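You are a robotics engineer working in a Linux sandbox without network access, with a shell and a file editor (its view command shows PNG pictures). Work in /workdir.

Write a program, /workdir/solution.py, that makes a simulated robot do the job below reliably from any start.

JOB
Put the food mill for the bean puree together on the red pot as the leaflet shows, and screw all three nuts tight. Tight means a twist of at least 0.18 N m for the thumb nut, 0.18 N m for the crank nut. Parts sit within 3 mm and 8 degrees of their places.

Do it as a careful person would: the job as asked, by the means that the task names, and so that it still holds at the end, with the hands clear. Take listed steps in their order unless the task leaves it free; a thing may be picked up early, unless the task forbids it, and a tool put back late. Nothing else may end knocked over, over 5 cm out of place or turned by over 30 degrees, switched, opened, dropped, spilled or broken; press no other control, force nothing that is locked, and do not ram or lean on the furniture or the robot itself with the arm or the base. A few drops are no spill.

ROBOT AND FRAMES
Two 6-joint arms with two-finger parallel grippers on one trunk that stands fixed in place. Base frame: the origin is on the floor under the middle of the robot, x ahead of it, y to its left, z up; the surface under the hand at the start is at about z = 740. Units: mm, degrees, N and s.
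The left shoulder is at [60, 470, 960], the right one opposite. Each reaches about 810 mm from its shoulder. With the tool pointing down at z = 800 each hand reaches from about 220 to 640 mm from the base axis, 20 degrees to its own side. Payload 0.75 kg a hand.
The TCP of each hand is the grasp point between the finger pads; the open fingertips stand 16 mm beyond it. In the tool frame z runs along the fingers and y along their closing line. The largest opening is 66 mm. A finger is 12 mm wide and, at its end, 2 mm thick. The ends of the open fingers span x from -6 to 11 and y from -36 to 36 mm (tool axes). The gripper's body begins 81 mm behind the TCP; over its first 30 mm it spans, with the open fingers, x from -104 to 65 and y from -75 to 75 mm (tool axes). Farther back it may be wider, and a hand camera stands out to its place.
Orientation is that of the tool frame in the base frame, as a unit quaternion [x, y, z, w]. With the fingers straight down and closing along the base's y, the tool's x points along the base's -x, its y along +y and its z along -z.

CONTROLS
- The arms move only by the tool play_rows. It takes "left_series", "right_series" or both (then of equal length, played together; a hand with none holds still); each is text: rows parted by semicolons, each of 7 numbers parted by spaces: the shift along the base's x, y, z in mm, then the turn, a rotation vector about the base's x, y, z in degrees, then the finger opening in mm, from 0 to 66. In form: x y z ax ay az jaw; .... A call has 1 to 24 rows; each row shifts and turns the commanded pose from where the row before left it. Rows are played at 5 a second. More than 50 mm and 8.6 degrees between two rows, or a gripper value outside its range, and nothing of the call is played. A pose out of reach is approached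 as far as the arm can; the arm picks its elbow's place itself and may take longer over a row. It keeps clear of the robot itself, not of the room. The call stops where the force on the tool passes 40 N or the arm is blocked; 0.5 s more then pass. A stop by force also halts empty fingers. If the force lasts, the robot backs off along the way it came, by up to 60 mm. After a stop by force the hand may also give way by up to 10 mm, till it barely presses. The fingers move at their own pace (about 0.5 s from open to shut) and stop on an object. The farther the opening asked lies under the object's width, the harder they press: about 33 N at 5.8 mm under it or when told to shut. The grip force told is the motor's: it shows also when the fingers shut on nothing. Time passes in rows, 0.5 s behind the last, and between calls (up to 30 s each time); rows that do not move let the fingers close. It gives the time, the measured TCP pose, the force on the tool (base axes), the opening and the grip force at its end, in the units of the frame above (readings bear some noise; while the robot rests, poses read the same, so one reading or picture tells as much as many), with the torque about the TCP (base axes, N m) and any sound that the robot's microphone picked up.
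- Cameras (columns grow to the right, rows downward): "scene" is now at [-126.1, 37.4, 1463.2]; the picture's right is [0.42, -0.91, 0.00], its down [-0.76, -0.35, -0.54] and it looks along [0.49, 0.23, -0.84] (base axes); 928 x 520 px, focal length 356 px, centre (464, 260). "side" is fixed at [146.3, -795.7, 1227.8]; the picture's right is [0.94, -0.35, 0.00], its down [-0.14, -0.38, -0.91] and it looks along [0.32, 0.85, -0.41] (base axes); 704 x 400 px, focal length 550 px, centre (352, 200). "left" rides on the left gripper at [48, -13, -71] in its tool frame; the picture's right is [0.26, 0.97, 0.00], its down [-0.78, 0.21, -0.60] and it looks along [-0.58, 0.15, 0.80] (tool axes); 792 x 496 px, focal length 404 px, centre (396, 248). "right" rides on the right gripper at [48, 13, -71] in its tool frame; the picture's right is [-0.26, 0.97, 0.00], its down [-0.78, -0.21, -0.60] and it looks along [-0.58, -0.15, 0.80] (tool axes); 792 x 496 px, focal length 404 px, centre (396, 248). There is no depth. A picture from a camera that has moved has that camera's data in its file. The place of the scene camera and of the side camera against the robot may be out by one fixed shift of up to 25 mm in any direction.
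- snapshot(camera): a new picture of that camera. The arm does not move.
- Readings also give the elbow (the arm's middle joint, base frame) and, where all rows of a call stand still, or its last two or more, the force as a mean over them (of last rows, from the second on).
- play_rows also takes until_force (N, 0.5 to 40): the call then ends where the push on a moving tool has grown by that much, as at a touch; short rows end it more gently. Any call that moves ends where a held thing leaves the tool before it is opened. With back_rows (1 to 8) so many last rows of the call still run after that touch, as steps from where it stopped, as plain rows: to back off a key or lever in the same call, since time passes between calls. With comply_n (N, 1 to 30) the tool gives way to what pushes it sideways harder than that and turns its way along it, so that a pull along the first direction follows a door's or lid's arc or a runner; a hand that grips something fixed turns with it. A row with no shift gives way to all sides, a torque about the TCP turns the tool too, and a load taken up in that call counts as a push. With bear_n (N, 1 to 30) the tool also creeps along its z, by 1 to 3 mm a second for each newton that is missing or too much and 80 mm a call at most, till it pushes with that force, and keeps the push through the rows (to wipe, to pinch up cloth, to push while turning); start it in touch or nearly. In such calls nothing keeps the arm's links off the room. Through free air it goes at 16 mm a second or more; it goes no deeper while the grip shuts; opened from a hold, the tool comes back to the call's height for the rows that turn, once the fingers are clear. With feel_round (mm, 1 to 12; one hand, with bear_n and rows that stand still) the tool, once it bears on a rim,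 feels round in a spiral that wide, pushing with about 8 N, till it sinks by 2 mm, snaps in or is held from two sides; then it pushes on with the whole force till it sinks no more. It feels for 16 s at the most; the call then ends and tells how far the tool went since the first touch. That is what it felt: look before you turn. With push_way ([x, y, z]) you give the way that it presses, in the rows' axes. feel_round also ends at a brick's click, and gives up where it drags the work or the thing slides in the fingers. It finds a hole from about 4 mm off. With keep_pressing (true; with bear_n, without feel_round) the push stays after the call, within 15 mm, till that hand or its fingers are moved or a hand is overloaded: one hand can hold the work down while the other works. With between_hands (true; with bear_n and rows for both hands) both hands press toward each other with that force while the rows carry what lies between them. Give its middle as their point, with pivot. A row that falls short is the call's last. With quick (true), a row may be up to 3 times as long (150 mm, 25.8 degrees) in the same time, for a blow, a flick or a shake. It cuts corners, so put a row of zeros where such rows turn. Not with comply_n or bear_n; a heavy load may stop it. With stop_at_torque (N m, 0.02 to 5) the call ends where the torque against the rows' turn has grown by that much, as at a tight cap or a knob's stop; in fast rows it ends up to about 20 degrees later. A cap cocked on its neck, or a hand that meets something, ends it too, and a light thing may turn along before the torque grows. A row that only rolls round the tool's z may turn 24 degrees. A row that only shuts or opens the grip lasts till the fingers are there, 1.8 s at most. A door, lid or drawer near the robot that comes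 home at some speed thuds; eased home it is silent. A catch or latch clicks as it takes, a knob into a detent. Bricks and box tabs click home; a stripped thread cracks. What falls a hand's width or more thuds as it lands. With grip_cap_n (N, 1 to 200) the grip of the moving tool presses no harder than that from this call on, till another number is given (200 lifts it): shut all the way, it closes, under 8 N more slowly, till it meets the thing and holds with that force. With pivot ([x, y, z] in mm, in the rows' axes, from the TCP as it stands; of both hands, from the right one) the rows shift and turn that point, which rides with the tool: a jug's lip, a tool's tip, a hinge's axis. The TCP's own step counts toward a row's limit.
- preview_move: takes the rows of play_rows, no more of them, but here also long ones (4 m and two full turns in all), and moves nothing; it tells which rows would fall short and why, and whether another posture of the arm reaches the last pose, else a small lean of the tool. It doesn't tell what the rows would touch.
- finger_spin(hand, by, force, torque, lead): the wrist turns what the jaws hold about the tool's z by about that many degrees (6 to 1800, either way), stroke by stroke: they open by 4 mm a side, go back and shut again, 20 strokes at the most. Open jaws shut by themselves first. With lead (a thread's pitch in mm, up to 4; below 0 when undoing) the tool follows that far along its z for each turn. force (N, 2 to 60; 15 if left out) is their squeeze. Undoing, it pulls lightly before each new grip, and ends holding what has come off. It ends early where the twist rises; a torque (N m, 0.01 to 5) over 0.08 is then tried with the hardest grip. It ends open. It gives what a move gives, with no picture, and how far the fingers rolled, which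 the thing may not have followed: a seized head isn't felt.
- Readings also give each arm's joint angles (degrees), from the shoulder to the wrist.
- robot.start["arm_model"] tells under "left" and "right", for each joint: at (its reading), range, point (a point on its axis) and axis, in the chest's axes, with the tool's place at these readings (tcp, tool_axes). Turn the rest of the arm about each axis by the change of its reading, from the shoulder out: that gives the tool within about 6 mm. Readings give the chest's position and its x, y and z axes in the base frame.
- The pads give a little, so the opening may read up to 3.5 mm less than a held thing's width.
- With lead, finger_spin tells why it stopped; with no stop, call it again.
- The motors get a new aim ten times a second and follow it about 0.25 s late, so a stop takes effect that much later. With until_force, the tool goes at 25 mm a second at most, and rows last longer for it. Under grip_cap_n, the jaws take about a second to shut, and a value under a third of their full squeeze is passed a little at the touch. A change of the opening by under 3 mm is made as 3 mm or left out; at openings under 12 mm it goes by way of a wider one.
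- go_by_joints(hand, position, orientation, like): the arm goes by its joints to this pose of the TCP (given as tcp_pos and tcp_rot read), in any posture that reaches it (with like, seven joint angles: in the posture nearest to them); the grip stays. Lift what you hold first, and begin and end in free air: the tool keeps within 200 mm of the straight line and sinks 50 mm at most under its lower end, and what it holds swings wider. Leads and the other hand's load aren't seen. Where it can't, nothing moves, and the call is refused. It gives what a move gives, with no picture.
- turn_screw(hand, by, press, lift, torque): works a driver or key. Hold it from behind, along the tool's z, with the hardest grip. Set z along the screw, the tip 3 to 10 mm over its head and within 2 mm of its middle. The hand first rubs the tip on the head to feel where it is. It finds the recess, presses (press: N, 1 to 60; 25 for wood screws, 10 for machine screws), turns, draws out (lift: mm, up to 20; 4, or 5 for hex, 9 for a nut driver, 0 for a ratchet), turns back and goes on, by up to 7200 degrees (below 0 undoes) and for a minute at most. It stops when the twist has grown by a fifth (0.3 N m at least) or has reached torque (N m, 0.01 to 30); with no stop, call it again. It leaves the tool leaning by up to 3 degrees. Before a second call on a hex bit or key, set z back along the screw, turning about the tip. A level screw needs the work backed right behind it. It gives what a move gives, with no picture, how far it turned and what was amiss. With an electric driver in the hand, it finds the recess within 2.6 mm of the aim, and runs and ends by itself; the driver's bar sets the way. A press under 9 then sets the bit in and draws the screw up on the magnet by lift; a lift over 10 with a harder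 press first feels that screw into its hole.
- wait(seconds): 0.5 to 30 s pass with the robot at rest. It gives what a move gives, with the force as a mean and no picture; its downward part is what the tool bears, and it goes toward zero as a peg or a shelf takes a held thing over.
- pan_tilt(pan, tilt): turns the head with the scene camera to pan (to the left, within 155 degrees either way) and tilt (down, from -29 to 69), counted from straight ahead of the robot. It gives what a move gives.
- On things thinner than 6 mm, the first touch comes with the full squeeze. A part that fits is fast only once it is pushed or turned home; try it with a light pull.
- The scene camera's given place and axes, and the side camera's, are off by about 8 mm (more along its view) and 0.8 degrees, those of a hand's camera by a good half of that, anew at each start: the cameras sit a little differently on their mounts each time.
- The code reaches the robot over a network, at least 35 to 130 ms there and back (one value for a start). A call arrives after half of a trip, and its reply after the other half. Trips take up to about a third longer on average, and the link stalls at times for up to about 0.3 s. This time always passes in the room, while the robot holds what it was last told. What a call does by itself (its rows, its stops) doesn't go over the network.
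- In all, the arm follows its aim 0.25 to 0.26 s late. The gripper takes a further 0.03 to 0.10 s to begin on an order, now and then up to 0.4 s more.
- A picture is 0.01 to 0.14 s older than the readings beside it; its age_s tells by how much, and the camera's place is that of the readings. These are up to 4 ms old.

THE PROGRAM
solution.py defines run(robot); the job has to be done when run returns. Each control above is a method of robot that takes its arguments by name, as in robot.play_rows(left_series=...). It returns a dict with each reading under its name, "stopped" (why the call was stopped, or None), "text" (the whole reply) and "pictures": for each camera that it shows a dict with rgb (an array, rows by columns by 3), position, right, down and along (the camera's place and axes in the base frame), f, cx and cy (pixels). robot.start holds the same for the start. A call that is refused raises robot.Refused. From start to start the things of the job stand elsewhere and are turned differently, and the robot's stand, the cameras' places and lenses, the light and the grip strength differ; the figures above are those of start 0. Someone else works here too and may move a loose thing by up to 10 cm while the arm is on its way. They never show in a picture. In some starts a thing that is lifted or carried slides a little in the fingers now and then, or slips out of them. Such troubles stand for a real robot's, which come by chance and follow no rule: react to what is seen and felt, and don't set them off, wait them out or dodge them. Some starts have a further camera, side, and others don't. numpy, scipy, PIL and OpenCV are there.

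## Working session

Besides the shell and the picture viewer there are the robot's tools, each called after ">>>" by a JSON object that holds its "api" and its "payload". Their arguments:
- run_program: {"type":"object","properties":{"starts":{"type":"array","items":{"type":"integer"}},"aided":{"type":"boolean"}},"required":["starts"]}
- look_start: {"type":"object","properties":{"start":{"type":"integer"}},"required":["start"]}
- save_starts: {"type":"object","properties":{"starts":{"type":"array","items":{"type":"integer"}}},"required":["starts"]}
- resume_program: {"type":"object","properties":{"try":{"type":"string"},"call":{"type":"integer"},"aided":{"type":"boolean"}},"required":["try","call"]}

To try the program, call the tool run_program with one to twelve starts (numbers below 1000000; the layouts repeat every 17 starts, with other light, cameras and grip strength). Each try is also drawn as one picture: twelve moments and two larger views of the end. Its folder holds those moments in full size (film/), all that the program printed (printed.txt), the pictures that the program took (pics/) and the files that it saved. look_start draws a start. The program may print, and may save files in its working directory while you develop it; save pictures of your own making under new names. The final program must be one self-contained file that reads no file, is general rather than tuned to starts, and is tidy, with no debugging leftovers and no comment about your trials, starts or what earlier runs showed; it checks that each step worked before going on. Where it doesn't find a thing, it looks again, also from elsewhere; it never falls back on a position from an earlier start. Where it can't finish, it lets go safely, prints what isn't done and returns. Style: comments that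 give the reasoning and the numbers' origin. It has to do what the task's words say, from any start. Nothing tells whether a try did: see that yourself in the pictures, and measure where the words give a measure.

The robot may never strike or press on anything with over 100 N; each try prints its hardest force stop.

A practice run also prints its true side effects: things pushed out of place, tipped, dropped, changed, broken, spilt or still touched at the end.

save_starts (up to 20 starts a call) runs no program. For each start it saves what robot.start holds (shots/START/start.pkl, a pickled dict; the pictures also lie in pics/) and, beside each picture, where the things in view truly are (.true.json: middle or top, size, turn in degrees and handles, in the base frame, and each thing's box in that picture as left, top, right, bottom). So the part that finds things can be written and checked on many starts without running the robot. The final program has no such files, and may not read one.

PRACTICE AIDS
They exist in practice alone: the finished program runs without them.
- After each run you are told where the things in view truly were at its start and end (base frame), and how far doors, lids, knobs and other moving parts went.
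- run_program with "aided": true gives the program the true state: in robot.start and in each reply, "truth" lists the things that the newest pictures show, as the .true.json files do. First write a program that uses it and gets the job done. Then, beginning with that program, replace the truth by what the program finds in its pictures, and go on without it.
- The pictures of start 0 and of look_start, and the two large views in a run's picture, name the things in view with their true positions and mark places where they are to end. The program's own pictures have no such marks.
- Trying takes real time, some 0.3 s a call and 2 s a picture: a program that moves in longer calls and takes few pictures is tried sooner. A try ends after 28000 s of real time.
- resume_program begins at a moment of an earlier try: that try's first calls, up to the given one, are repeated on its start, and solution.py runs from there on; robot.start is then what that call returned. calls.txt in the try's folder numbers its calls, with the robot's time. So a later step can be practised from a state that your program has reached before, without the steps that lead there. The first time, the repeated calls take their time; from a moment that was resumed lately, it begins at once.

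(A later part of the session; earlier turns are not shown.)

```bash
cd /workdir; cat src/h_plan.py src/k_fetch.py
```

```text
# ----------------------------------------------------------------------------------------
# Choosing grasps and places: what is in reach, and what keeps the hand clear.
# ----------------------------------------------------------------------------------------

DOWN = pose(turn=(0, 180, 0))
FORK = np.array([3., 0, 2])     # where the knob lies between the fingers, in the tool's frame
REACH = 588.            # shoulder to wrist; the arm is straight at 606, and soft just before


def level(T):
    """The tool pose T, set straight down."""
    return righted(T @ DOWN) @ DOWN


def within_reach(chain, T):
    """The tool pose T, drawn in toward the shoulder as far as it has to be."""
    wrist = T[:3, 3] - chain.hand * T[:3, 2] - chain.shoulder
    farthest = np.sqrt(max((REACH + 6) ** 2 - wrist[2] ** 2, 0))
    return shifted(T, -heading(bearing(wrist)) * max(norm(wrist[:2]) - farthest, 0))


@functools.lru_cache(maxsize=None)
def hand_points(opening):
    """Points on the outside of the gripper, in the tool's frame."""
    points = []
    for depth in np.arange(0, 97, 6.):          # the fingers widen from the tips to their slides
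        back, front = max(-1.8 - .36 * depth, -25), 7.8 + .21 * depth if depth < 45 else 32
        points += [(x, side * (opening / 2 + y), FINGERTIP - depth)
                   for x in np.linspace(back, front, 2 + int(depth / 18)) for side in (1, -1)
                   for y in (0, min(2.5 + .43 * depth, 31))]
    points += [(x, y, -81) for x in np.linspace(-104, 65, 13) for y in np.linspace(-75, 75, 11)]
    points += [(x, y, -58) for x in (40, 53, 66) for y in (-28, -14, 0, 14, 28)]       # camera
    points += [(*(60 * heading(a))[:2], z) for a in range(0, 360, 45) for z in (-140, -210)]
    return np.array(points)


def bodies_at(part, T):
    """The part's rings (x, y, inner radius, outer radius, top) in the base frame."""
    rings = part.bodies.copy()
    tops = carried(T, rings[:, [0, 1, 4]])
    rings[:, :2], rings[:, 4] = tops[:, :2], tops[:, 2]
    return rings


def gap_between(these, those):
    """The least distance between two sets of rings in plan view."""
    apart = np.hypot(these[:, :1] - those[:, 0], these[:, 1:2] - those[:, 1])
    return float((apart - these[:, 3:4] - those[:, 3]).min())


class Room:
    """What a hand must keep clear of. Hands come from above, so everything counts as solid
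    from its top down."""

    def __init__(self, world, things, reserved=(), spare=0.):
        """`reserved` are further rings that have to stay free. Plans for later keep `spare` mm
        in hand, since things will then be measured a little differently."""
        self.world, self.spare = world, spare
        stands = [(*chain.shoulder[:2], 0, 75, 1000) for chain in world.chains.values()]
        self.rings = np.vstack([stands, *reserved] + [bodies_at(t.part, t.T) for t in things])

    def gaps(self, T, opening):
        """The hand's distance from each ring and from the platform. The robot itself keeps off
        that as if the fingers were wide open."""
        points, rings = carried(T, hand_points(round(opening))), self.rings
        rings = rings[np.linalg.norm(rings[:, :2] - T[:2, 3], axis=1) < rings[:, 3] + 260]
        radius = np.hypot(points[:, :1] - rings[:, 0], points[:, 1:2] - rings[:, 1])
        aside = np.maximum(np.maximum(rings[:, 2] - radius, radius - rings[:, 3]), 0)
        above = np.maximum(points[:, 2:] - rings[:, 4], 0)
        widest = carried(T, hand_points(round(Arm.OPEN)))
        platform = np.hypot(*np.maximum(widest[:, ::2] - PLATFORM, 0).T).min()
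        return np.r_[np.hypot(aside, above).min(0), platform]

    def gap_round(self, part, T):
        """How far the part, standing at T, is from the others in plan view."""
        own = bodies_at(part, T)
        return min(gap_between(own, self.rings), (own[:, 0] - own[:, 3]).min() - PLATFORM[0])

    def cost(self, hand, T, opening, least_gap=5.):
        """How awkward the tool pose is; infinite if it is out of reach or too tight."""
        chain = self.world.chains[hand]
        if chain.stretch(T) >= REACH - 2 * self.spare:
            return np.inf
        q = self.world.joints_for(hand, T)
        play = np.minimum(q - chain.limits[:, 0], chain.limits[:, 1] - q)
        if q[4] < 14 or abs(q[3]) > 140 or np.any(play < (8, 1.5, 8, 8, 8, 8)):
            return np.inf
        gaps = self.gaps(T, opening)
        if gaps.min() < least_gap + self.spare:
            return np.inf
        return (float(np.sum(np.maximum(24 - gaps, 0) ** 2)) / 20 + (abs(q[3]) + abs(q[5])) / 40
                + max(25 - q[4], 0) / 2 + max(chain.stretch(T) - 540, 0) ** 2 / 250)

    def cost_of_grasp(self, hand, part, T, grasp):
        """The same for a grasp of the part at T. Far out, the hand has to draw in as it rises,
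        so the part needs room on that side till it is over the mill's studs."""
        cost = grasp.cost + self.cost(hand, T @ grasp.G, grasp.grip.opening)
        if cost < np.inf:
            raised = shifted(T @ grasp.G, UP * (BOWL_SEAT + BOWL.height))
            drawn = (within_reach(self.world.chains[hand], raised) - raised)[:3, 3]
            if drawn.any() and self.gap_round(part, shifted(T, drawn)) < 6:
                return np.inf
        return cost


class Grasp:
    """A tool pose `G` in a part's frame: turned by `yaw`, tilted about the closing line so as
    to reach farther, and leaning across it so as to keep clear of something."""

    def __init__(self, grip, yaw, tilt=0., lean=0.):
        self.grip, self.yaw, self.tilt, self.lean = grip, yaw, tilt, lean
        R = upright((0, 0, 0), yaw) @ pose(turn=(0, -tilt, 0)) @ pose(turn=(lean, 0, 0)) @ DOWN
        corners = [(x, y * (grip.opening / 2 + 2.5), FINGERTIP)
                   for x in (-1.8, 7.8) for y in (1, -1)]
        lowest = carried(R, corners)[:, 2].min()
        self.G = shifted(R, grip.place - np.r_[carried(R, grip.pad)[:2], lowest])
        self.cost = abs(tilt) / 3 + abs(lean)

    @property
    def held(self):
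        """The part's pose in the tool's frame: the flat pads square it up when they close."""
        return inv(Grasp(self.grip, self.yaw, self.tilt).G)


@functools.lru_cache(maxsize=None)
def grasps(part, for_fitting):
    """Parts are fitted with the tool upright; they are only carried over with a tilt."""
    found = []
    for grip in part.grips:
        if grip.for_fitting or not for_fitting:
            tilts = (0,) if for_fitting else (0, 10, 20, 28, 35, 40, 44, 48, -10, -20, -28)
            leans = (0, 8, -8) if part in (BAR, CRANK) and grip.for_fitting else (0,)
            found += [Grasp(grip, yaw, tilt, lean)
                      for tilt in tilts for yaw in grip.yaws for lean in leans]
    return found


def turns(part):
    """The turns about its axis after which the part is the same as before."""
    return range(0, 360, part.period or 15)


def best_turn(room, part, seat, held, opening, rolls=(-180, 180)):
    """The cost and the pose of the part for the handiest way to lay it on its seat, with the
    wrist's roll within the given range."""
    chain, choices = room.world.chains['left'], []
    for turn in turns(part):
        T = seat @ upright((0, 0, 0), turn)
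        handy = rolls[0] < chain.sense * chain.joints(T @ inv(held))[5] < rolls[1]
        choices.append((room.cost('left', T @ inv(held), opening, 0) if handy else np.inf, T))
    return min(choices, key=lambda choice: choice[0])


def crank_side(world, T):
    """Of the two ways along the bar of a mill at T, the one toward the right shoulder."""
    toward = bearing(world.chains['right'].shoulder - T[:3, 3])
    return toward + wrap(yaw_of(T) - toward, 180)


def mill_at(world, T):
    """The rings of the whole mill on a pot at T."""
    T = upright(T[:3, 3], crank_side(world, T))
    parts = [(BOWL, 0), (PADDLE, 0), (CRANK, 0), (THUMB_NUT, STUD), (THUMB_NUT, -STUD)]
    return np.vstack([bodies_at(POT, T)] + [bodies_at(part, T @ pose((x, 0, SEAT[part])))
                                            for part, x in parts])


def fork_round_knob(room, crank):
    """The cost and the pose for the right hand to reach in from the side, its camera on top
    and its fingers either side of the crank's knob. The left hand needs the room above."""
    knob, choices = carried(crank, (KNOB, 0, 37)), []
    for aside in range(-45, 46, 5):
        for pitch in (15, 20):
            R = (upright((0, 0, 0), yaw_of(crank) + 180 + aside) @ pose(turn=(0, 90 + pitch, 0))
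                 @ upright((0, 0, 0), 180))
            T = shifted(R, knob - carried(R, FORK))
            choices.append((room.cost('right', T, 30, 2) + abs(aside) / 6 + pitch / 5, T))
    return min(choices, key=lambda choice: choice[0])


def fitting_grasp(room, part, T, seat):
    """The left hand's best grasp of the part at T for laying it on its seat, or None."""
    best, least = None, np.inf
    for grasp in grasps(part, True):
        cost = room.cost_of_grasp('left', part, T, grasp)
        if cost < least and part.period and seat is not None:
            cost += best_turn(room, part, seat, grasp.held, grasp.grip.opening)[0]
        if cost < least:
            best, least = grasp, cost
    return best


def carrying_grasps(room, hand, part, T):
    """The hand's possible grasps of the part at T: the best for each grip and tilt."""
    best = {}
    for grasp in grasps(part, False):
        key = (id(grasp.grip), grasp.tilt)
        cost = room.cost_of_grasp(hand, part, T, grasp)
        if cost < best.get(key, (np.inf,))[0]:
            best[key] = (cost, grasp)
    return sorted(best.values(), key=lambda choice: choice[0])


UPRIGHT, TILTED, RIGHT_HAND = 0, 1, 2           # a part's ways to be taken, the handiest first


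def can_take(room, way, part, T, seat=None):
    if way == UPRIGHT:
        return fitting_grasp(room, part, T, seat) is not None
    return any(room.cost_of_grasp('left' if way == TILTED else 'right', part, T, grasp) < np.inf
               for grasp in grasps(part, False))


def plan_carry(room, hand, part, T, spots, suits):
    """A grasp at T and a pose on one of the (ranked) spots that `suits`, or None."""
    choices, best, least = carrying_grasps(room, hand, part, T), None, np.inf
    shoulder = room.world.chains[hand].shoulder
    for spot_cost, spot in spots:
        # The part turns with the arm's waist, and the wrist can add to that.
        swing = bearing(spot - shoulder) - bearing(T[:3, 3] - shoulder)
        for grasp_cost, grasp in choices:
            for turn in (0, 25, -25, 50, -50, 90, -90):
                if spot_cost + grasp_cost >= least:
                    break
                there = upright(spot, yaw_of(T) + swing + turn)
                there = there @ pose(-grasp.grip.place * (1, 1, 0))
                if room.gap_round(part, there) < 10:
                    continue
                cost = spot_cost + grasp_cost + room.cost_of_grasp(hand, part, there, grasp)
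                if cost < least and suits(there):
                    best, least = (grasp, there), cost
                    break
    return best


# ----------------------------------------------------------------------------------------
# Bringing each part into the left hand. Only that hand can stand upright over the mill, so
# what it can't take upright is first put down nearer to it, by either hand.
# ----------------------------------------------------------------------------------------

# From the left shoulder in plan view, how far away a part should stand at most to be taken in
# each way.
FARTHEST = {UPRIGHT: 565, TILTED: 680, RIGHT_HAND: np.inf}


class Fetching(Dragging):
    def spots(self, room, thing, arm, way):
        """Free places on the table for this arm to put the thing, each with a cost, best first.
        The left arm keeps off the strip that the right one needs for handing over."""
        places = grid(*WORK_AREA, 14.).reshape(-1, 3) + self.world.table * UP
        left, right, far = (np.hypot(*(places - point)[:, :2].T) for point in (
            self.left.chain.shoulder, self.right.chain.shoulder, thing.place))
        rings, radius = room.rings, 60 if thing.part in (SIEVE, PADDLE) else 15
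        gap = (np.hypot(places[:, :1] - rings[:, 0], places[:, 1:2] - rings[:, 1])
               - rings[:, 3]).min(1) - radius
        cost = np.maximum(50 - gap, 0) / 2 + np.maximum(left - FARTHEST[way] + 40, 0) / 8
        if arm is self.right:
            own, cost = right, cost + np.maximum(right - 540, 0) / 12 + far / 300
        else:
            own, cost = left, cost + np.maximum(800 - right, 0) / 12 + far / 80
        cost += np.maximum(280 - own, 0) / 4
        free = (gap > 10) & (own > 200) & (own < 725)
        free &= left < FARTHEST[way] + 45 * (arm is self.left)
        return [(cost[i], places[i]) for i in np.argsort(cost)
                if free[i] and self.on_table([(*places[i, :2], 0, radius, 0)])]

    def plan_move(self, thing, options, without=(), reserved=(), seat=None):
        """The arm, the grasp and the new pose for putting the thing off the `reserved` rings.
        The first of the `options` that works is used: an arm, and how the thing is taken next."""
        room = self.room(thing, *without)
        later = self.room(thing, *without, reserved=reserved, spare=3.)
        for arm, way in options:
            def suits(there):
                return (self.on_table(bodies_at(thing.part, there))
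                        and later.gap_round(thing.part, there) > 10
                        and can_take(later, way, thing.part, there, seat))

            carry = plan_carry(room, arm.hand, thing.part, thing.T,
                               self.spots(later, thing, arm, way), suits)
            if carry:
                return (arm, *carry)
        return None

    def plan(self, thing, seat, *without):
        """The same for a part that is due; the pose is None if it can go straight to its seat."""
        if thing.rise is None:                  # the hand goes where it went to lay it there
            without, seat = self.mill, None
        room = self.room(thing, *without)
        grasp = fitting_grasp(room, thing.part, thing.T, seat)
        if grasp:
            return self.left, grasp, None
        options = [(self.left, UPRIGHT), (self.right, UPRIGHT)]
        if not can_take(room, TILTED, thing.part, thing.T):
            options.append((self.right, TILTED))
        # Farther out still, the hand tilts so much that it can only bring the part a bit nearer.
        options += [(arm, way) for arm, way in ((self.left, TILTED), (self.right, RIGHT_HAND))
                    if norm((thing.place - arm.chain.shoulder)[:2]) > FARTHEST[TILTED]]
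        return self.plan_move(thing, options, without, seat=seat)

    def take(self, thing, planner, plan):
        """Have a close look at the thing and plan anew. Then take it, and put it down again if
        the plan says so."""
        arm, grasp, _ = plan
        looking = Grasp(grasp.grip, grasp.yaw, min(grasp.tilt, 28))    # more straightens the wrist
        thing = self.inspect(arm, thing, thing.T @ looking.G)
        plan = thing and planner(thing)
        note('plan', thing and thing.part.name, plan and (plan[0].hand, plan[1].yaw, plan[1].tilt, plan[1].lean, plan[2] is not None and plan[2][:2, 3].round()))
        if plan and plan[0] is arm and self.pick(arm, thing, plan[1]) and plan[2] is not None:
            self.set_down(arm, plan[2])

    def clear_away(self, thing, reserved):
        """Put the thing somewhere off the reserved rings. Tells False if there is no way."""
        def planner(thing):
            options = [(arm, way) for way in FARTHEST for arm in (self.left, self.right)]
            return self.plan_move(thing, options, reserved=reserved)

        note('blocker', thing.part.name)
        plan = planner(thing)
        if plan:
            self.take(thing, planner, plan)
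        return plan is not None

    def movable(self, without):
        """The other loose parts, the nearest first."""
        return sorted((thing for thing in self.standing if thing is not without
                       and thing.part.grips and thing not in self.mill),
                      key=lambda thing: norm(thing.place - without.place))

    def rake(self, bar):
        """Near the platform the hand has no room to straddle the bar. Reach behind it with both
        fingers, tilted away from the platform, and draw it out. Tells False if there is no way."""
        arm, side = self.left, np.sign(bar.T[0, 1])
        out = side * bar.T[:3, 1] * np.clip(PLATFORM[0] + 100 - bar.place[0], 25, 80)
        swept = np.vstack([bodies_at(BAR, shifted(bar.T, share * out)) for share in (.3, .7, 1)])
        for other in self.movable(bar):
            if gap_between(bodies_at(other.part, other.T), swept) < 10:
                return self.clear_away(other, swept + (0, 0, 0, 30, 0))
        behind, room = Grip((0, -side * 29, 3), Arm.OPEN, spare=0), self.room(bar)
        costs = {grasp: grasp.cost + room.cost('left', bar.T @ grasp.G, Arm.OPEN) for grasp in (
            Grasp(behind, yaw + skew, tilt) for yaw in (90, 270) for skew in (0, 6, -6)
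            for tilt in (15, 25, 35, -15, -25, -35))}
        grasp = min(costs, key=costs.get)
        note('plan', 'rake', out, grasp.yaw, grasp.tilt, costs[grasp])
        if costs[grasp] == np.inf or room.gap_round(BAR, shifted(bar.T, out)) < 5:
            return False
        if self.inspect(arm, bar, bar.T @ grasp.G) is bar and self.reach_round(arm, bar, grasp):
            start, gap = arm.tool, out / norm(out) * 8      # between the fingers and the bar
            arm.glide(shifted(start, out + gap), PAD, speed=4., touching=True)
            arm.glide(shifted(start, out + 3 * UP), PAD, touching=True)
            self.world.assume(bar, shifted(bar.T, out), NUDGED)
        self.withdraw(arm, Arm.OPEN)
        return True

    def draw_pot(self, pot, site):
        """Clear one thing away from the site or from the way there, or else draw the pot there.
        Tells True if there was nothing left to do."""
        reserved, costs = self.hindrances(pot, site)
        blockers = [thing for thing in costs if costs[thing] >= self.SHUT_IN]
        note('site', 'pot at', pot.place[:2], yaw_of(pot.T), 'to', site[:2, 3], yaw_of(site), [b.part.name for b in blockers])
        if any(self.clear_away(thing, reserved + (0, 0, 0, 15, 0)) for thing in blockers):
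            return False
        if site is pot.T:
            return True
        if self.IN_THE_WAY in costs.values():
            raise Trouble('the way of the pot can not be cleared')
        self.drag(*self.by_top(pot, site))
        return False

    def place_pot(self):
        """Have the pot stand where the mill can be built on it, with room round it."""
        arm = self.left
        for _ in range(16):
            if self.mill:
                self.view_mill()
                pot = self.mill[0]
            else:
                pot = self.require(POT)
                facing = upright((0, 0, 0), bearing(pot.place - arm.chain.shoulder)) @ DOWN
                pot = self.inspect(arm, pot, facing)
            if pot and self.draw_pot(pot, pot.T if work_cost(self.world, pot.T, 0) < np.inf
                                     else self.best_site(pot)):
                self.mill = self.mill or [pot]
                return
        raise Trouble('the pot could not be brought within reach')

    def free_from_mill(self, thing):
        """Draw the mill away from a thing that stands too near to it. If it can't be worked on
        there, put the thing aside and bring the mill back."""
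        pot = self.mill[0]
        home = mill_at(self.world, pot.T)
        self.draw_pot(pot, self.best_site(pot, thing))
        self.view_mill()
        if work_cost(self.world, pot.T, 0) == np.inf:
            self.clear_away(thing, home + (0, 0, 0, 40, 0))
            self.place_pot()

    def make_room(self, thing, seat):
        """Move what is in the way of taking the thing or of handing it over: the loose part or
        the mill that alone is to blame, or else the nearest."""
        others = self.movable(thing)
        for other in others:
            plan = self.plan(thing, seat, other)
            if plan:
                places = [thing.place] + ([] if plan[2] is None else [plan[2][:3, 3]])
                if self.clear_away(other, [(x, y, 0, 100, 0) for x, y, _ in places]):
                    return
        if thing.part is BAR and thing.place[0] < PLATFORM[0] + 90 and self.rake(thing):
            return
        by_mill = self.mill and thing.rise == 0 and gap_between(
            bodies_at(thing.part, thing.T), mill_at(self.world, self.mill[0].T)) < 90
        if not (by_mill and self.plan(thing, seat, *self.mill)):
            for other in others:
                if (norm(other.place - thing.place) < 160
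                        and self.clear_away(other, [(*thing.place[:2], 0, 160, 0)])):
                    return
        if not by_mill:
            raise Trouble('no way is found to take up the %s' % thing.part.name)
        self.free_from_mill(thing)

    def fetch(self, part, seat):
        """Get the part into the left hand, upright and turned so that it can go on the seat."""
        for _ in range(10):
            thing = self.require(part)
            plan = self.plan(thing, seat)
            if plan:
                self.take(thing, lambda thing: self.plan(thing, seat), plan)
            else:
                self.make_room(thing, seat)
            if self.held['left']:
                return
        raise Trouble('the %s could not be taken up' % part.name)
```

```bash
cd /workdir; cat src/i_hands.py
```

```text
# ----------------------------------------------------------------------------------------
# Keeping track of the things with the cameras.
# ----------------------------------------------------------------------------------------

# How well a pose is known before a picture is taken: mm along x, y, z, then degrees.
JUST_FOUND = (30, 30, .2, .1, .1, 7)
JUST_SET_DOWN = (2.5, 2.5, .2, .1, .1, 4)
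NUDGED = (9, 9, 2, .5, .5, 8)
SEATED = (1.5, 1.5, .4, .5, .5, 2)              # the mill's parts have 1 to 3 mm of play
ASKEW = (4, 4, 5, 5, 5, 8)
PUSHED = (3, 3, .3, .5, .5, 4)
SHOVED = (18, 18, .3, .5, .5, 10)
JUST_GRIPPED = (1.2, .3, .8, .7, 2, 1)
SLID_IN_GRIP = (5, 1, 5, 4, 9, 5)
NEAR_FIT = np.diag([1, 1, 1, .1, .1, 2.])       # the covariance for fitting once more

GOOD_FIT = 0.42         # share of an outline on edges: 0.5 to 0.9 if true, 0.2 by chance
SURE_FIT = 0.75         # an outline that is two pixels off stays under this
GOOD_FIND = 0.12        # that share times the Finder's score, which is 0.3 or more if true
EXPECTED = 0.35         # stands in for the Finder's score where a thing is thought to be

COVERS = {PADDLE: SIEVE, BAR: BUSH}             # in the mill, the first hides the second

# Convex hulls round a finger, its root and its slide, in the tool's frame with y from the pad.
FINGER_HULLS = (
    [(7.8, 0, 16.2), (-1.8, 0, 16.2), (7.8, 2.5, 16.2), (-24, 6, -45), (-24, 29, -45),
     (20.5, 29, -45), (20.5, 4, -45)],
    [(18, 3, -28), (18, 24, -26), (31, 4, -46), (31, 32, -46), (-24, 6, -45), (-24, 32, -45)],
    [(x, y, z) for x, z in ((-24, -46), (15, -52), (15, -62)) for y in (0, 38)])


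class Watch:
    def __init__(self, robot):
        self.robot, self.world = robot, World(robot.start)
        self.left, self.right = (Arm(robot, self.world, hand) for hand in ('left', 'right'))
        self.left.other, self.right.other = self.right, self.left
        self.standing = []                      # the Things on the table and in the mill
        self.mill = []                          # of these, the pot and what is seated on it
        self.held = {'left': None, 'right': None}
        self.fingers = {hand: self.world.assume(Thing(None, hand), np.eye(4), [.1] * 6)
                        for hand in self.held}
        self.refuted = []                       # where a close look didn't bear out a find
        self.head_view = self.table_top = None

    def room(self, *without, reserved=(), spare=0.):
        things = [thing for thing in self.standing if thing not in without]
        return Room(self.world, things, reserved, spare)

    def loose(self, part):
        return [thing for thing in self.standing if thing.part is part and thing not in self.mill]

    def in_mill(self, part):
        return [thing for thing in self.mill if thing.part is part]

    def missing(self):
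        known = [thing.part for thing in [*self.standing, *self.held.values()] if thing]
        return [part for part in MARKS
                for _ in range((2 if part is THUMB_NUT else 1) - known.count(part))]

    def on_table(self, rings):
        """Whether they stand on it, with 15 mm to spare for what the head camera may be out."""
        return all(cv2.pointPolygonTest(self.table_top, (x, y), True) > min(radius, 70) + 15
                   for x, y, _, radius, _ in rings)

    def stand(self, part, T, sigma, rise=0.):
        self.standing.append(self.world.assume(Thing(part, rise=rise), righted(T), sigma))
        return self.standing[-1]

    def look(self, arm):
        """A hand camera's picture, with the fingers marked as covering it."""
        view, fingers = arm.look(), self.fingers[arm.hand]
        for thing in list(self.world.things):
            if thing not in (*self.standing, *self.held.values(), *self.fingers.values()):
                self.world.forget(thing)
        if arm.width > 60 and len(fingers.fits) < 6:            # they tell where the camera sits
            fit = fit_twice(view, finger_shape(arm.width), *self.world.expect(view, fingers))
            if fit.support > GOOD_FIT:
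                self.world.learn(fingers, fit)
        for hull in FINGER_HULLS:
            for side in (1, -1):
                points = (np.array(hull) + (0, arm.width / 2, 0)) * (1, side, 1)
                view.block(carried(inv(self.world.mount(arm.hand)), points), 3)
        return view

    def covering(self, view, thing):
        """The other things that may hide some of this one, as the camera sees them."""
        if thing.hand:
            return []
        others = [other for other in self.standing
                  if other.part is not thing.part and norm(other.place - thing.place) < 300]
        others += [self.held[view.camera]] if self.held.get(view.camera) else []
        return [(other.shape, self.world.seen_from(view, other)) for other in others]

    def fit(self, view, thing):
        return Fit(view, thing.shape, *self.world.expect(view, thing), self.covering(view, thing))

    def measure(self, view, thing, least_shown=0.12, fit=None):
        """Learn from the picture and tell True if it shows the thing about where it is thought
        to be. Tell False if it shows that the thing isn't there, None if it leaves that open."""
        fit = fit or self.fit(view, thing)
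        trace(self, view, thing, fit, fit.support > GOOD_FIT and fit.shown > least_shown)
        if fit.support > GOOD_FIT and fit.shown > least_shown:
            self.world.learn(thing, fit)
            return True
        return False if fit.support < .28 and fit.shown > .3 else None

    def confirm(self, view, thing, sigma):
        """Measure the thing, and allow that it has moved by `sigma` if that fits clearly better."""
        fit = self.fit(view, thing)
        if fit.support < SURE_FIT:
            moved = self.world.suppose(Thing(thing.part, thing.hand, thing.rise), thing.T, sigma)
            other = fit_twice(view, thing.shape, *self.world.expect(view, moved),
                              self.covering(view, thing))
            if other.support > max(fit.support, GOOD_FIT) + .06 and other.shown > .7 * fit.shown:
                note('  moved', thing.part.name, fit.support, other.support, change_between(fit.T, other.T))
                self.world.assume(thing, thing.T, sigma)
                fit = other
        return self.measure(view, thing, fit=fit)

    def measure_others(self, view, without):
        """Whatever else is in plain view helps to calibrate the arm."""
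        for thing in self.standing:
            T = self.world.seen_from(view, thing)
            if (thing is not without and thing not in self.mill[2:] and thing.part is not LEAFLET
                    and 80 < T[2, 3] and norm(T[:3, 3]) < 420
                    and view.is_open(view.project(T[:3, 3]))):
                self.measure(view, thing, least_shown=0.6)

    def find_again(self, view, thing, sigma):
        """Measure the pot or the bowl after a touch. Only their handles tell the yaw, and a fit
        to all edges at once may miss these. A held part's edges could be taken for them."""
        answer = self.confirm(view, self.world.assume(thing, righted(thing.T), sigma), SHOVED)
        if not answer or self.held['left']:
            return answer
        seen = self.world.seen_from(view, thing)
        turn = inv(seen) @ best_yaw(view, thing.shape, seen, self.covering(view, thing), 18)
        if abs(yaw_of(turn)) > 2.5:
            note('  yaw was missed by', yaw_of(turn))
            return self.measure(view, self.world.assume(thing, righted(thing.T @ turn), SEATED))
        return True

    def measure_mill(self, view, sigma=None):
        """Measure the mill's parts. After a touch, `sigma` says how far the bowl may have gone.
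        The rest rides on it, and the pot keeps to its middle."""
        base, covered = self.mill[:2][-1], [COVERS.get(thing.part) for thing in self.mill]
        before = base.T
        answers = [self.find_again(view, base, sigma) if sigma else self.measure(view, base)]
        moved = base.T @ inv(before)
        for thing in self.mill:
            if thing is base:
                continue
            if sigma and thing.part is POT:
                T = upright(base.place, yaw_of(thing.T))
                self.world.assume(thing, T, SEATED[:5] + sigma[5:])
            elif sigma:
                self.world.assume(thing, righted(moved @ thing.T), SEATED)
            if thing.part not in covered:       # of the pot, little but its handles may show
                answers.append(self.measure(view, thing, 0.08 if thing.part is POT else 0.12))
        note('seen', answers)
        if answers[0] is False and True not in answers:
            raise Trouble('the %s is not where it was' % base.part.name)

    def finder(self, view, without=None):
        finder = Finder(self.world, view)
        for thing in self.standing + (self.refuted if view is self.head_view else []):
            if thing is not without:
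                finder.explain(thing.part, thing.T)
        return finder

    def fit_anew(self, view, part, T):
        """Fit the part to the picture near T, wherever the robot's calibration would put it."""
        guess = self.world.suppose(Thing(part, rise=0.), righted(T), JUST_FOUND)
        (seen, covariance), others = self.world.expect(view, guess), self.covering(view, guess)
        covariance[:2] = covariance[:, :2] = 0
        covariance[[0, 1], [0, 1]] = 5. ** 2    # the step of the Finder's grid
        fit = fit_twice(view, part.shape, seen, covariance, others)
        if part in (POT, PADDLE) and fit.support > GOOD_FIT - .1:
            T = best_yaw(view, part.shape, fit.T, others, part.period / 2)
            fit = Fit(view, part.shape, T, NEAR_FIT, others)
        return fit

    def locate(self, view, finder, part, area, former=None):
        """Search the area for the part and tell its Thing, or None. That is the `former` one
        if it hasn't moved; otherwise the former is struck off."""
        self.standing = [thing for thing in self.standing if thing is not former]
        candidates = finder.search(part, area, None if part is LEAFLET else self.table_top)
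        if former:
            candidates.insert(0, (EXPECTED, self.world.eye(view) @ self.fit(view, former).T))
        fit, most = None, GOOD_FIND
        for score, T in candidates:
            if score > most:
                other = self.fit_anew(view, part, T)
                worth = score * other.support * min(1.5 * other.shown, 1)
                if other.support > GOOD_FIT + .06 and worth > most:
                    fit, most = other, worth
        if fit is None:
            return None
        thing = None
        if former:
            seen, covariance = self.world.expect(view, former)
            off = yaw_of(inv(seen) @ fit.T)
            same = fit.T @ upright((0, 0, 0), wrap(off, part.period or 1e-3) - off)
            change = change_between(seen, same)
            if change @ np.linalg.solve(covariance + np.eye(6), change) < 30:
                thing = former
                fit = Fit(view, part.shape, same, NEAR_FIT, self.covering(view, former))
                self.standing.append(former)
        thing = thing or self.stand(part, self.world.eye(view) @ fit.T, JUST_FOUND)
        trace(self, view, thing, fit, True)
        self.world.learn(thing, fit)
        if thing is not former: note('found', part.name, 'worth', most, thing.place, yaw_of(thing.T), former and former.place)
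        return thing

    def find_missing(self, view):
        if not self.missing():
            return
        finder = self.finder(view)
        for part in self.missing():
            thing = self.locate(view, finder, part, LEAFLET_AREA if part is LEAFLET else WORK_AREA)
            if thing:
                finder.explain(part, thing.T)

    def watch_table(self):
        """Check with the head camera that the loose things are still where they were, and search
        for those that aren't. What isn't found elsewhere is left for a close look to settle."""
        view = View('scene', self.robot.snapshot(camera='scene')['pictures']['scene'])
        self.head_view, self.table_top = view, Finder(self.world, view).table_top()
        for thing in list(self.standing):
            if thing.rise == 0 and thing not in self.mill and thing.part is not LEAFLET:
                fit = self.fit(view, thing)
                if fit.shown > .6 and fit.support < GOOD_FIT:
                    note('doubt', thing.part.name, fit.support, thing.place)
                    finder = self.finder(view, thing)
                    if not self.locate(view, finder, thing.part, WORK_AREA, thing):
                        self.standing.append(thing)
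                elif fit.support > GOOD_FIT and not thing.fits:
                    self.world.learn(thing, fit)
        self.find_missing(view)


# ----------------------------------------------------------------------------------------
# Going about the table, picking things up and setting them down.
# ----------------------------------------------------------------------------------------

class Workbench(Watch):
    def __init__(self, robot):
        super().__init__(robot)
        self.taken_from = None                  # the pose that the held part had
        self.unfound = []                       # the parts that the last sweep missed

    def lowest(self, arm, T):
        """Height of the lowest point of the hand and of what it holds, with the tool at T."""
        points, held = hand_points(round(arm.jaw)), self.held[arm.hand]
        if held:
            rings = held.part.bodies
            points = np.vstack([points] + [carried(held.T, rings[:, :3] * (1, 1, 0) + np.outer(
                rings[:, 3], heading(a))) for a in range(0, 360, 90)])
        return carried(T, points)[:, 2].min()

    def overhead(self, arm, T):
        """T, raised till hand and load pass over every part; the paddle is the tallest."""
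        top = max([self.world.table + PADDLE.height] + [
            thing.place[2] + thing.part.height for thing in self.standing if thing.rise != 0])
        return within_reach(arm.chain, shifted(T, UP * max(top + 22 - self.lowest(arm, T), 0)))

    def rise(self, arm, rest=0):
        """Straight up, out of whatever stands round the hand."""
        start, end = arm.tool, self.overhead(arm, arm.tool)
        height = end[2, 3] - start[2, 3]
        if height > 8:
            steps = np.unique(np.minimum(np.cumsum([3, 7, 14] + [24] * 12), height))
            arm.follow([self.world.joints_for(arm.hand, within_reach(
                arm.chain, shifted(start, UP * step))) for step in steps], rest)

    def travel(self, arm, T, speed=40.):
        """Up, over and down to T."""
        if norm((T - arm.tool)[:2, 3]) > 25 or norm(change_between(arm.tool, T)[3:]) > 20:
            self.rise(arm)
            over = self.overhead(arm, T)
            if over[2, 3] < T[2, 3] + 5:
                return arm.swing(T, speed)
            arm.swing(over, speed, rest=1)
        arm.glide(T, speed=20.)

    def park(self, arm):
        """Out of the other arm's way and out of the head camera's view of the table."""
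        angle = 35 if arm is self.left else -10                # the table ends farther to the left
        place = arm.chain.shoulder + 250 * heading(angle) + 30 * UP
        if norm(arm.tool[:3, 3] - place) > 30:
            self.travel(arm, upright(place, angle) @ DOWN)

    def viewpoint(self, arm, tool, place, distance):
        """The tool, turned as in `tool`, where its camera sees `place` clear of the fingers."""
        slant = np.interp(distance, (240, 330), (25, 32)) * RAD    # large things need the middle
        direction = np.array([-np.sin(slant), 0, np.cos(slant)])
        spot = self.world.mount(arm.hand)[:3, 3] * (1, 0, 1) + distance * direction
        return self.overhead(arm, shifted(tool, place - carried(tool, spot)))

    def view_mill(self):
        """Measure the mill after a touch, and tell the picture. The camera looks along the bar:
        across it, the open fingers would hide the bowl's handles."""
        arm, base = self.left, self.mill[:2][-1]
        outward = bearing(base.place - arm.chain.shoulder)
        tool = upright((0, 0, 0), outward + wrap(yaw_of(base.T) - outward, 180)) @ DOWN
        middle = self.mill[0].place + UP * max(SEAT.get(self.mill[-1].part, 0), 60)
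        self.travel(arm, self.viewpoint(arm, tool, middle, 260))
        view = self.look(arm)
        self.measure_mill(view, PUSHED)
        return view

    def survey(self):
        """With both arms out of the way, the head camera sees the whole table."""
        self.park(self.left)
        self.park(self.right)
        if self.head_view is None:
            self.robot.pan_tilt(pan=14, tilt=52)                # at the middle of the work area
        self.watch_table()

    def sweep(self):
        """Search with the hands' cameras, which see what is hidden from the head."""
        for arm in (self.left, self.right):
            inward = -np.sign(arm.chain.shoulder[1])
            for radius, angle in ((230, 55), (230, 25), (230, -5), (400, 0), (400, 28), (400, 55)):
                if self.missing():
                    place = arm.chain.shoulder + radius * heading(inward * angle) + 80 * UP
                    self.travel(arm, upright(place, inward * angle) @ pose(turn=(0, 15, 0)) @ DOWN)
                    self.find_missing(self.look(arm))
            self.park(arm)
        self.unfound = self.missing()

    def require(self, part):
        """Look over the table, and tell the loose Thing of this kind that is handiest. The other
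        parts have to be found too, lest something is put down on one of them."""
        self.survey()
        if not self.loose(part) or self.missing() != self.unfound:
            self.sweep()
        if not self.loose(part):
            raise Trouble('the %s is not found standing on the table' % part.name)
        return min(self.loose(part), key=lambda thing: (
            thing.rise == 0, norm(thing.place - self.left.chain.shoulder)))

    def inspect(self, arm, thing, tool):
        """Look at the thing from above with the tool turned as in `tool`. Tell its Thing, which
        is a new one if it has been moved, or None if it isn't near."""
        part = thing.part
        middle = carried(thing.T, np.r_[part.bodies[:, :2].mean(0), part.height / 2])
        self.park(self.right if arm is self.left else self.left)
        distance = 330 if part in (POT, BOWL, BAR) else 240
        self.travel(arm, self.viewpoint(arm, tool, middle, distance))
        view = self.look(arm)
        if thing.rise is None:                  # it lies in the mill, but not as it should
            if self.confirm(view, thing, ASKEW):
                return thing
            return self.standing.remove(thing)
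        # Someone may have moved it by up to 100 mm.
        area = thing.place[:2] + np.array([[-125], [125]])
        found = self.locate(view, self.finder(view, thing), part, area, thing)
        if found is None:
            note('refuted', part.name, thing.place)
            return self.refuted.append(thing)
        self.measure_others(view, found)
        self.table_top = Finder(self.world, self.head_view).table_top()    # better calibrated now
        return found

    def reach_round(self, arm, thing, grasp):
        """Bring the open fingers down to the grasp, looking twice on the way. Tells whether the
        thing is there."""
        def above(height):
            return within_reach(arm.chain, shifted(thing.T @ grasp.G, UP * height))

        self.travel(arm, above(45))
        if not self.confirm(self.look(arm), thing, NUDGED):
            return False
        arm.jaw = grasp.grip.opening
        arm.glide(above(18), PAD, speed=10.)
        arm.settle(above(18), PAD, within=1.6, tries=3)
        arm.glide(above(5), PAD)
        if self.measure(self.look(arm), thing) is False:
            return False
        arm.glide(above(0), PAD, speed=2.5, touching=True)
        # If the hand stays high, it may be touching the table: then don't press on.
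        arm.settle(above(max(arm.error(above(0), PAD)[2], 0)), PAD, within=1.2, tries=2)
        return True

    def close_in(self, arm, thing, grasp):
        """Shut the fingers on the thing. Tells the tool's offset from the grasp, or None, with
        the hand open and raised, if the thing isn't there."""
        if self.reach_round(arm, thing, grasp):
            offset = change_between(thing.T @ grasp.G, arm.tool)[:3] * (1, 0, 1)
            arm.grip(0)
            note('gripped', thing.part.name, arm.width, offset)
            if grasp.grip.agrees(arm.width):
                return offset
        self.withdraw(arm, grasp.grip.opening)
        self.world.assume(thing, thing.T, NUDGED)
        return None

    def withdraw(self, arm, opening):
        """Open no wider than there is room for, and go up."""
        arm.grip(opening)
        self.rise(arm)
        arm.jaw = arm.OPEN

    def pick(self, arm, thing, grasp):
        """Take the thing up. Tells False, with the hand empty, if it isn't where it was."""
        offset = self.close_in(arm, thing, grasp)
        if offset is None:
            return False
        if thing.rise == 0:
            self.taken_from = thing.T
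        self.standing.remove(thing)
        self.held[arm.hand] = self.world.assume(Thing(thing.part, arm.hand),
                                                shifted(grasp.held, -offset), JUST_GRIPPED)
        self.rise(arm, rest=2)
        self.check_grip(arm, self.look(arm))
        return True

    def holds(self, arm):
        held = self.held[arm.hand]
        return held is not None and any(grip.agrees(arm.width) for grip in held.part.grips)

    def check_grip(self, arm, view):
        """Measure how the part lies in the fingers now."""
        held = self.held[arm.hand]
        note('  in hand was', inv(held.T)[:3, 3], rotvec(inv(held.T @ DOWN)[:3, :3]))
        self.world.assume(held, held.T, JUST_GRIPPED)
        if not (self.holds(arm) and self.confirm(view, held, SLID_IN_GRIP)):
            raise Trouble('the %s is not seen in the fingers' % held.part.name)
        return held

    def let_go(self, arm, sigma, rise=0.):
        held, self.held[arm.hand] = self.held[arm.hand], None
        thing = self.stand(held.part, arm.tool @ held.T, sigma, rise)
        self.withdraw(arm, arm.width + 18)
        return thing

    def set_down(self, arm, there, by_sight=True):
        """Put the held part on the table, pressing a little so that it surely stands."""
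        held = self.held[arm.hand]
        self.travel(arm, shifted(there, UP * 20) @ inv(held.T), speed=30.)
        if by_sight:
            self.check_grip(arm, self.look(arm))
        arm.glide(shifted(there, UP * 6) @ inv(held.T), held.place)
        arm.glide(shifted(there, UP * -3.5) @ inv(held.T), held.place, speed=2., touching=True)
        note('set down', (arm.tool @ held.T - there)[2, 3])
        self.let_go(arm, JUST_SET_DOWN if by_sight else NUDGED)
```

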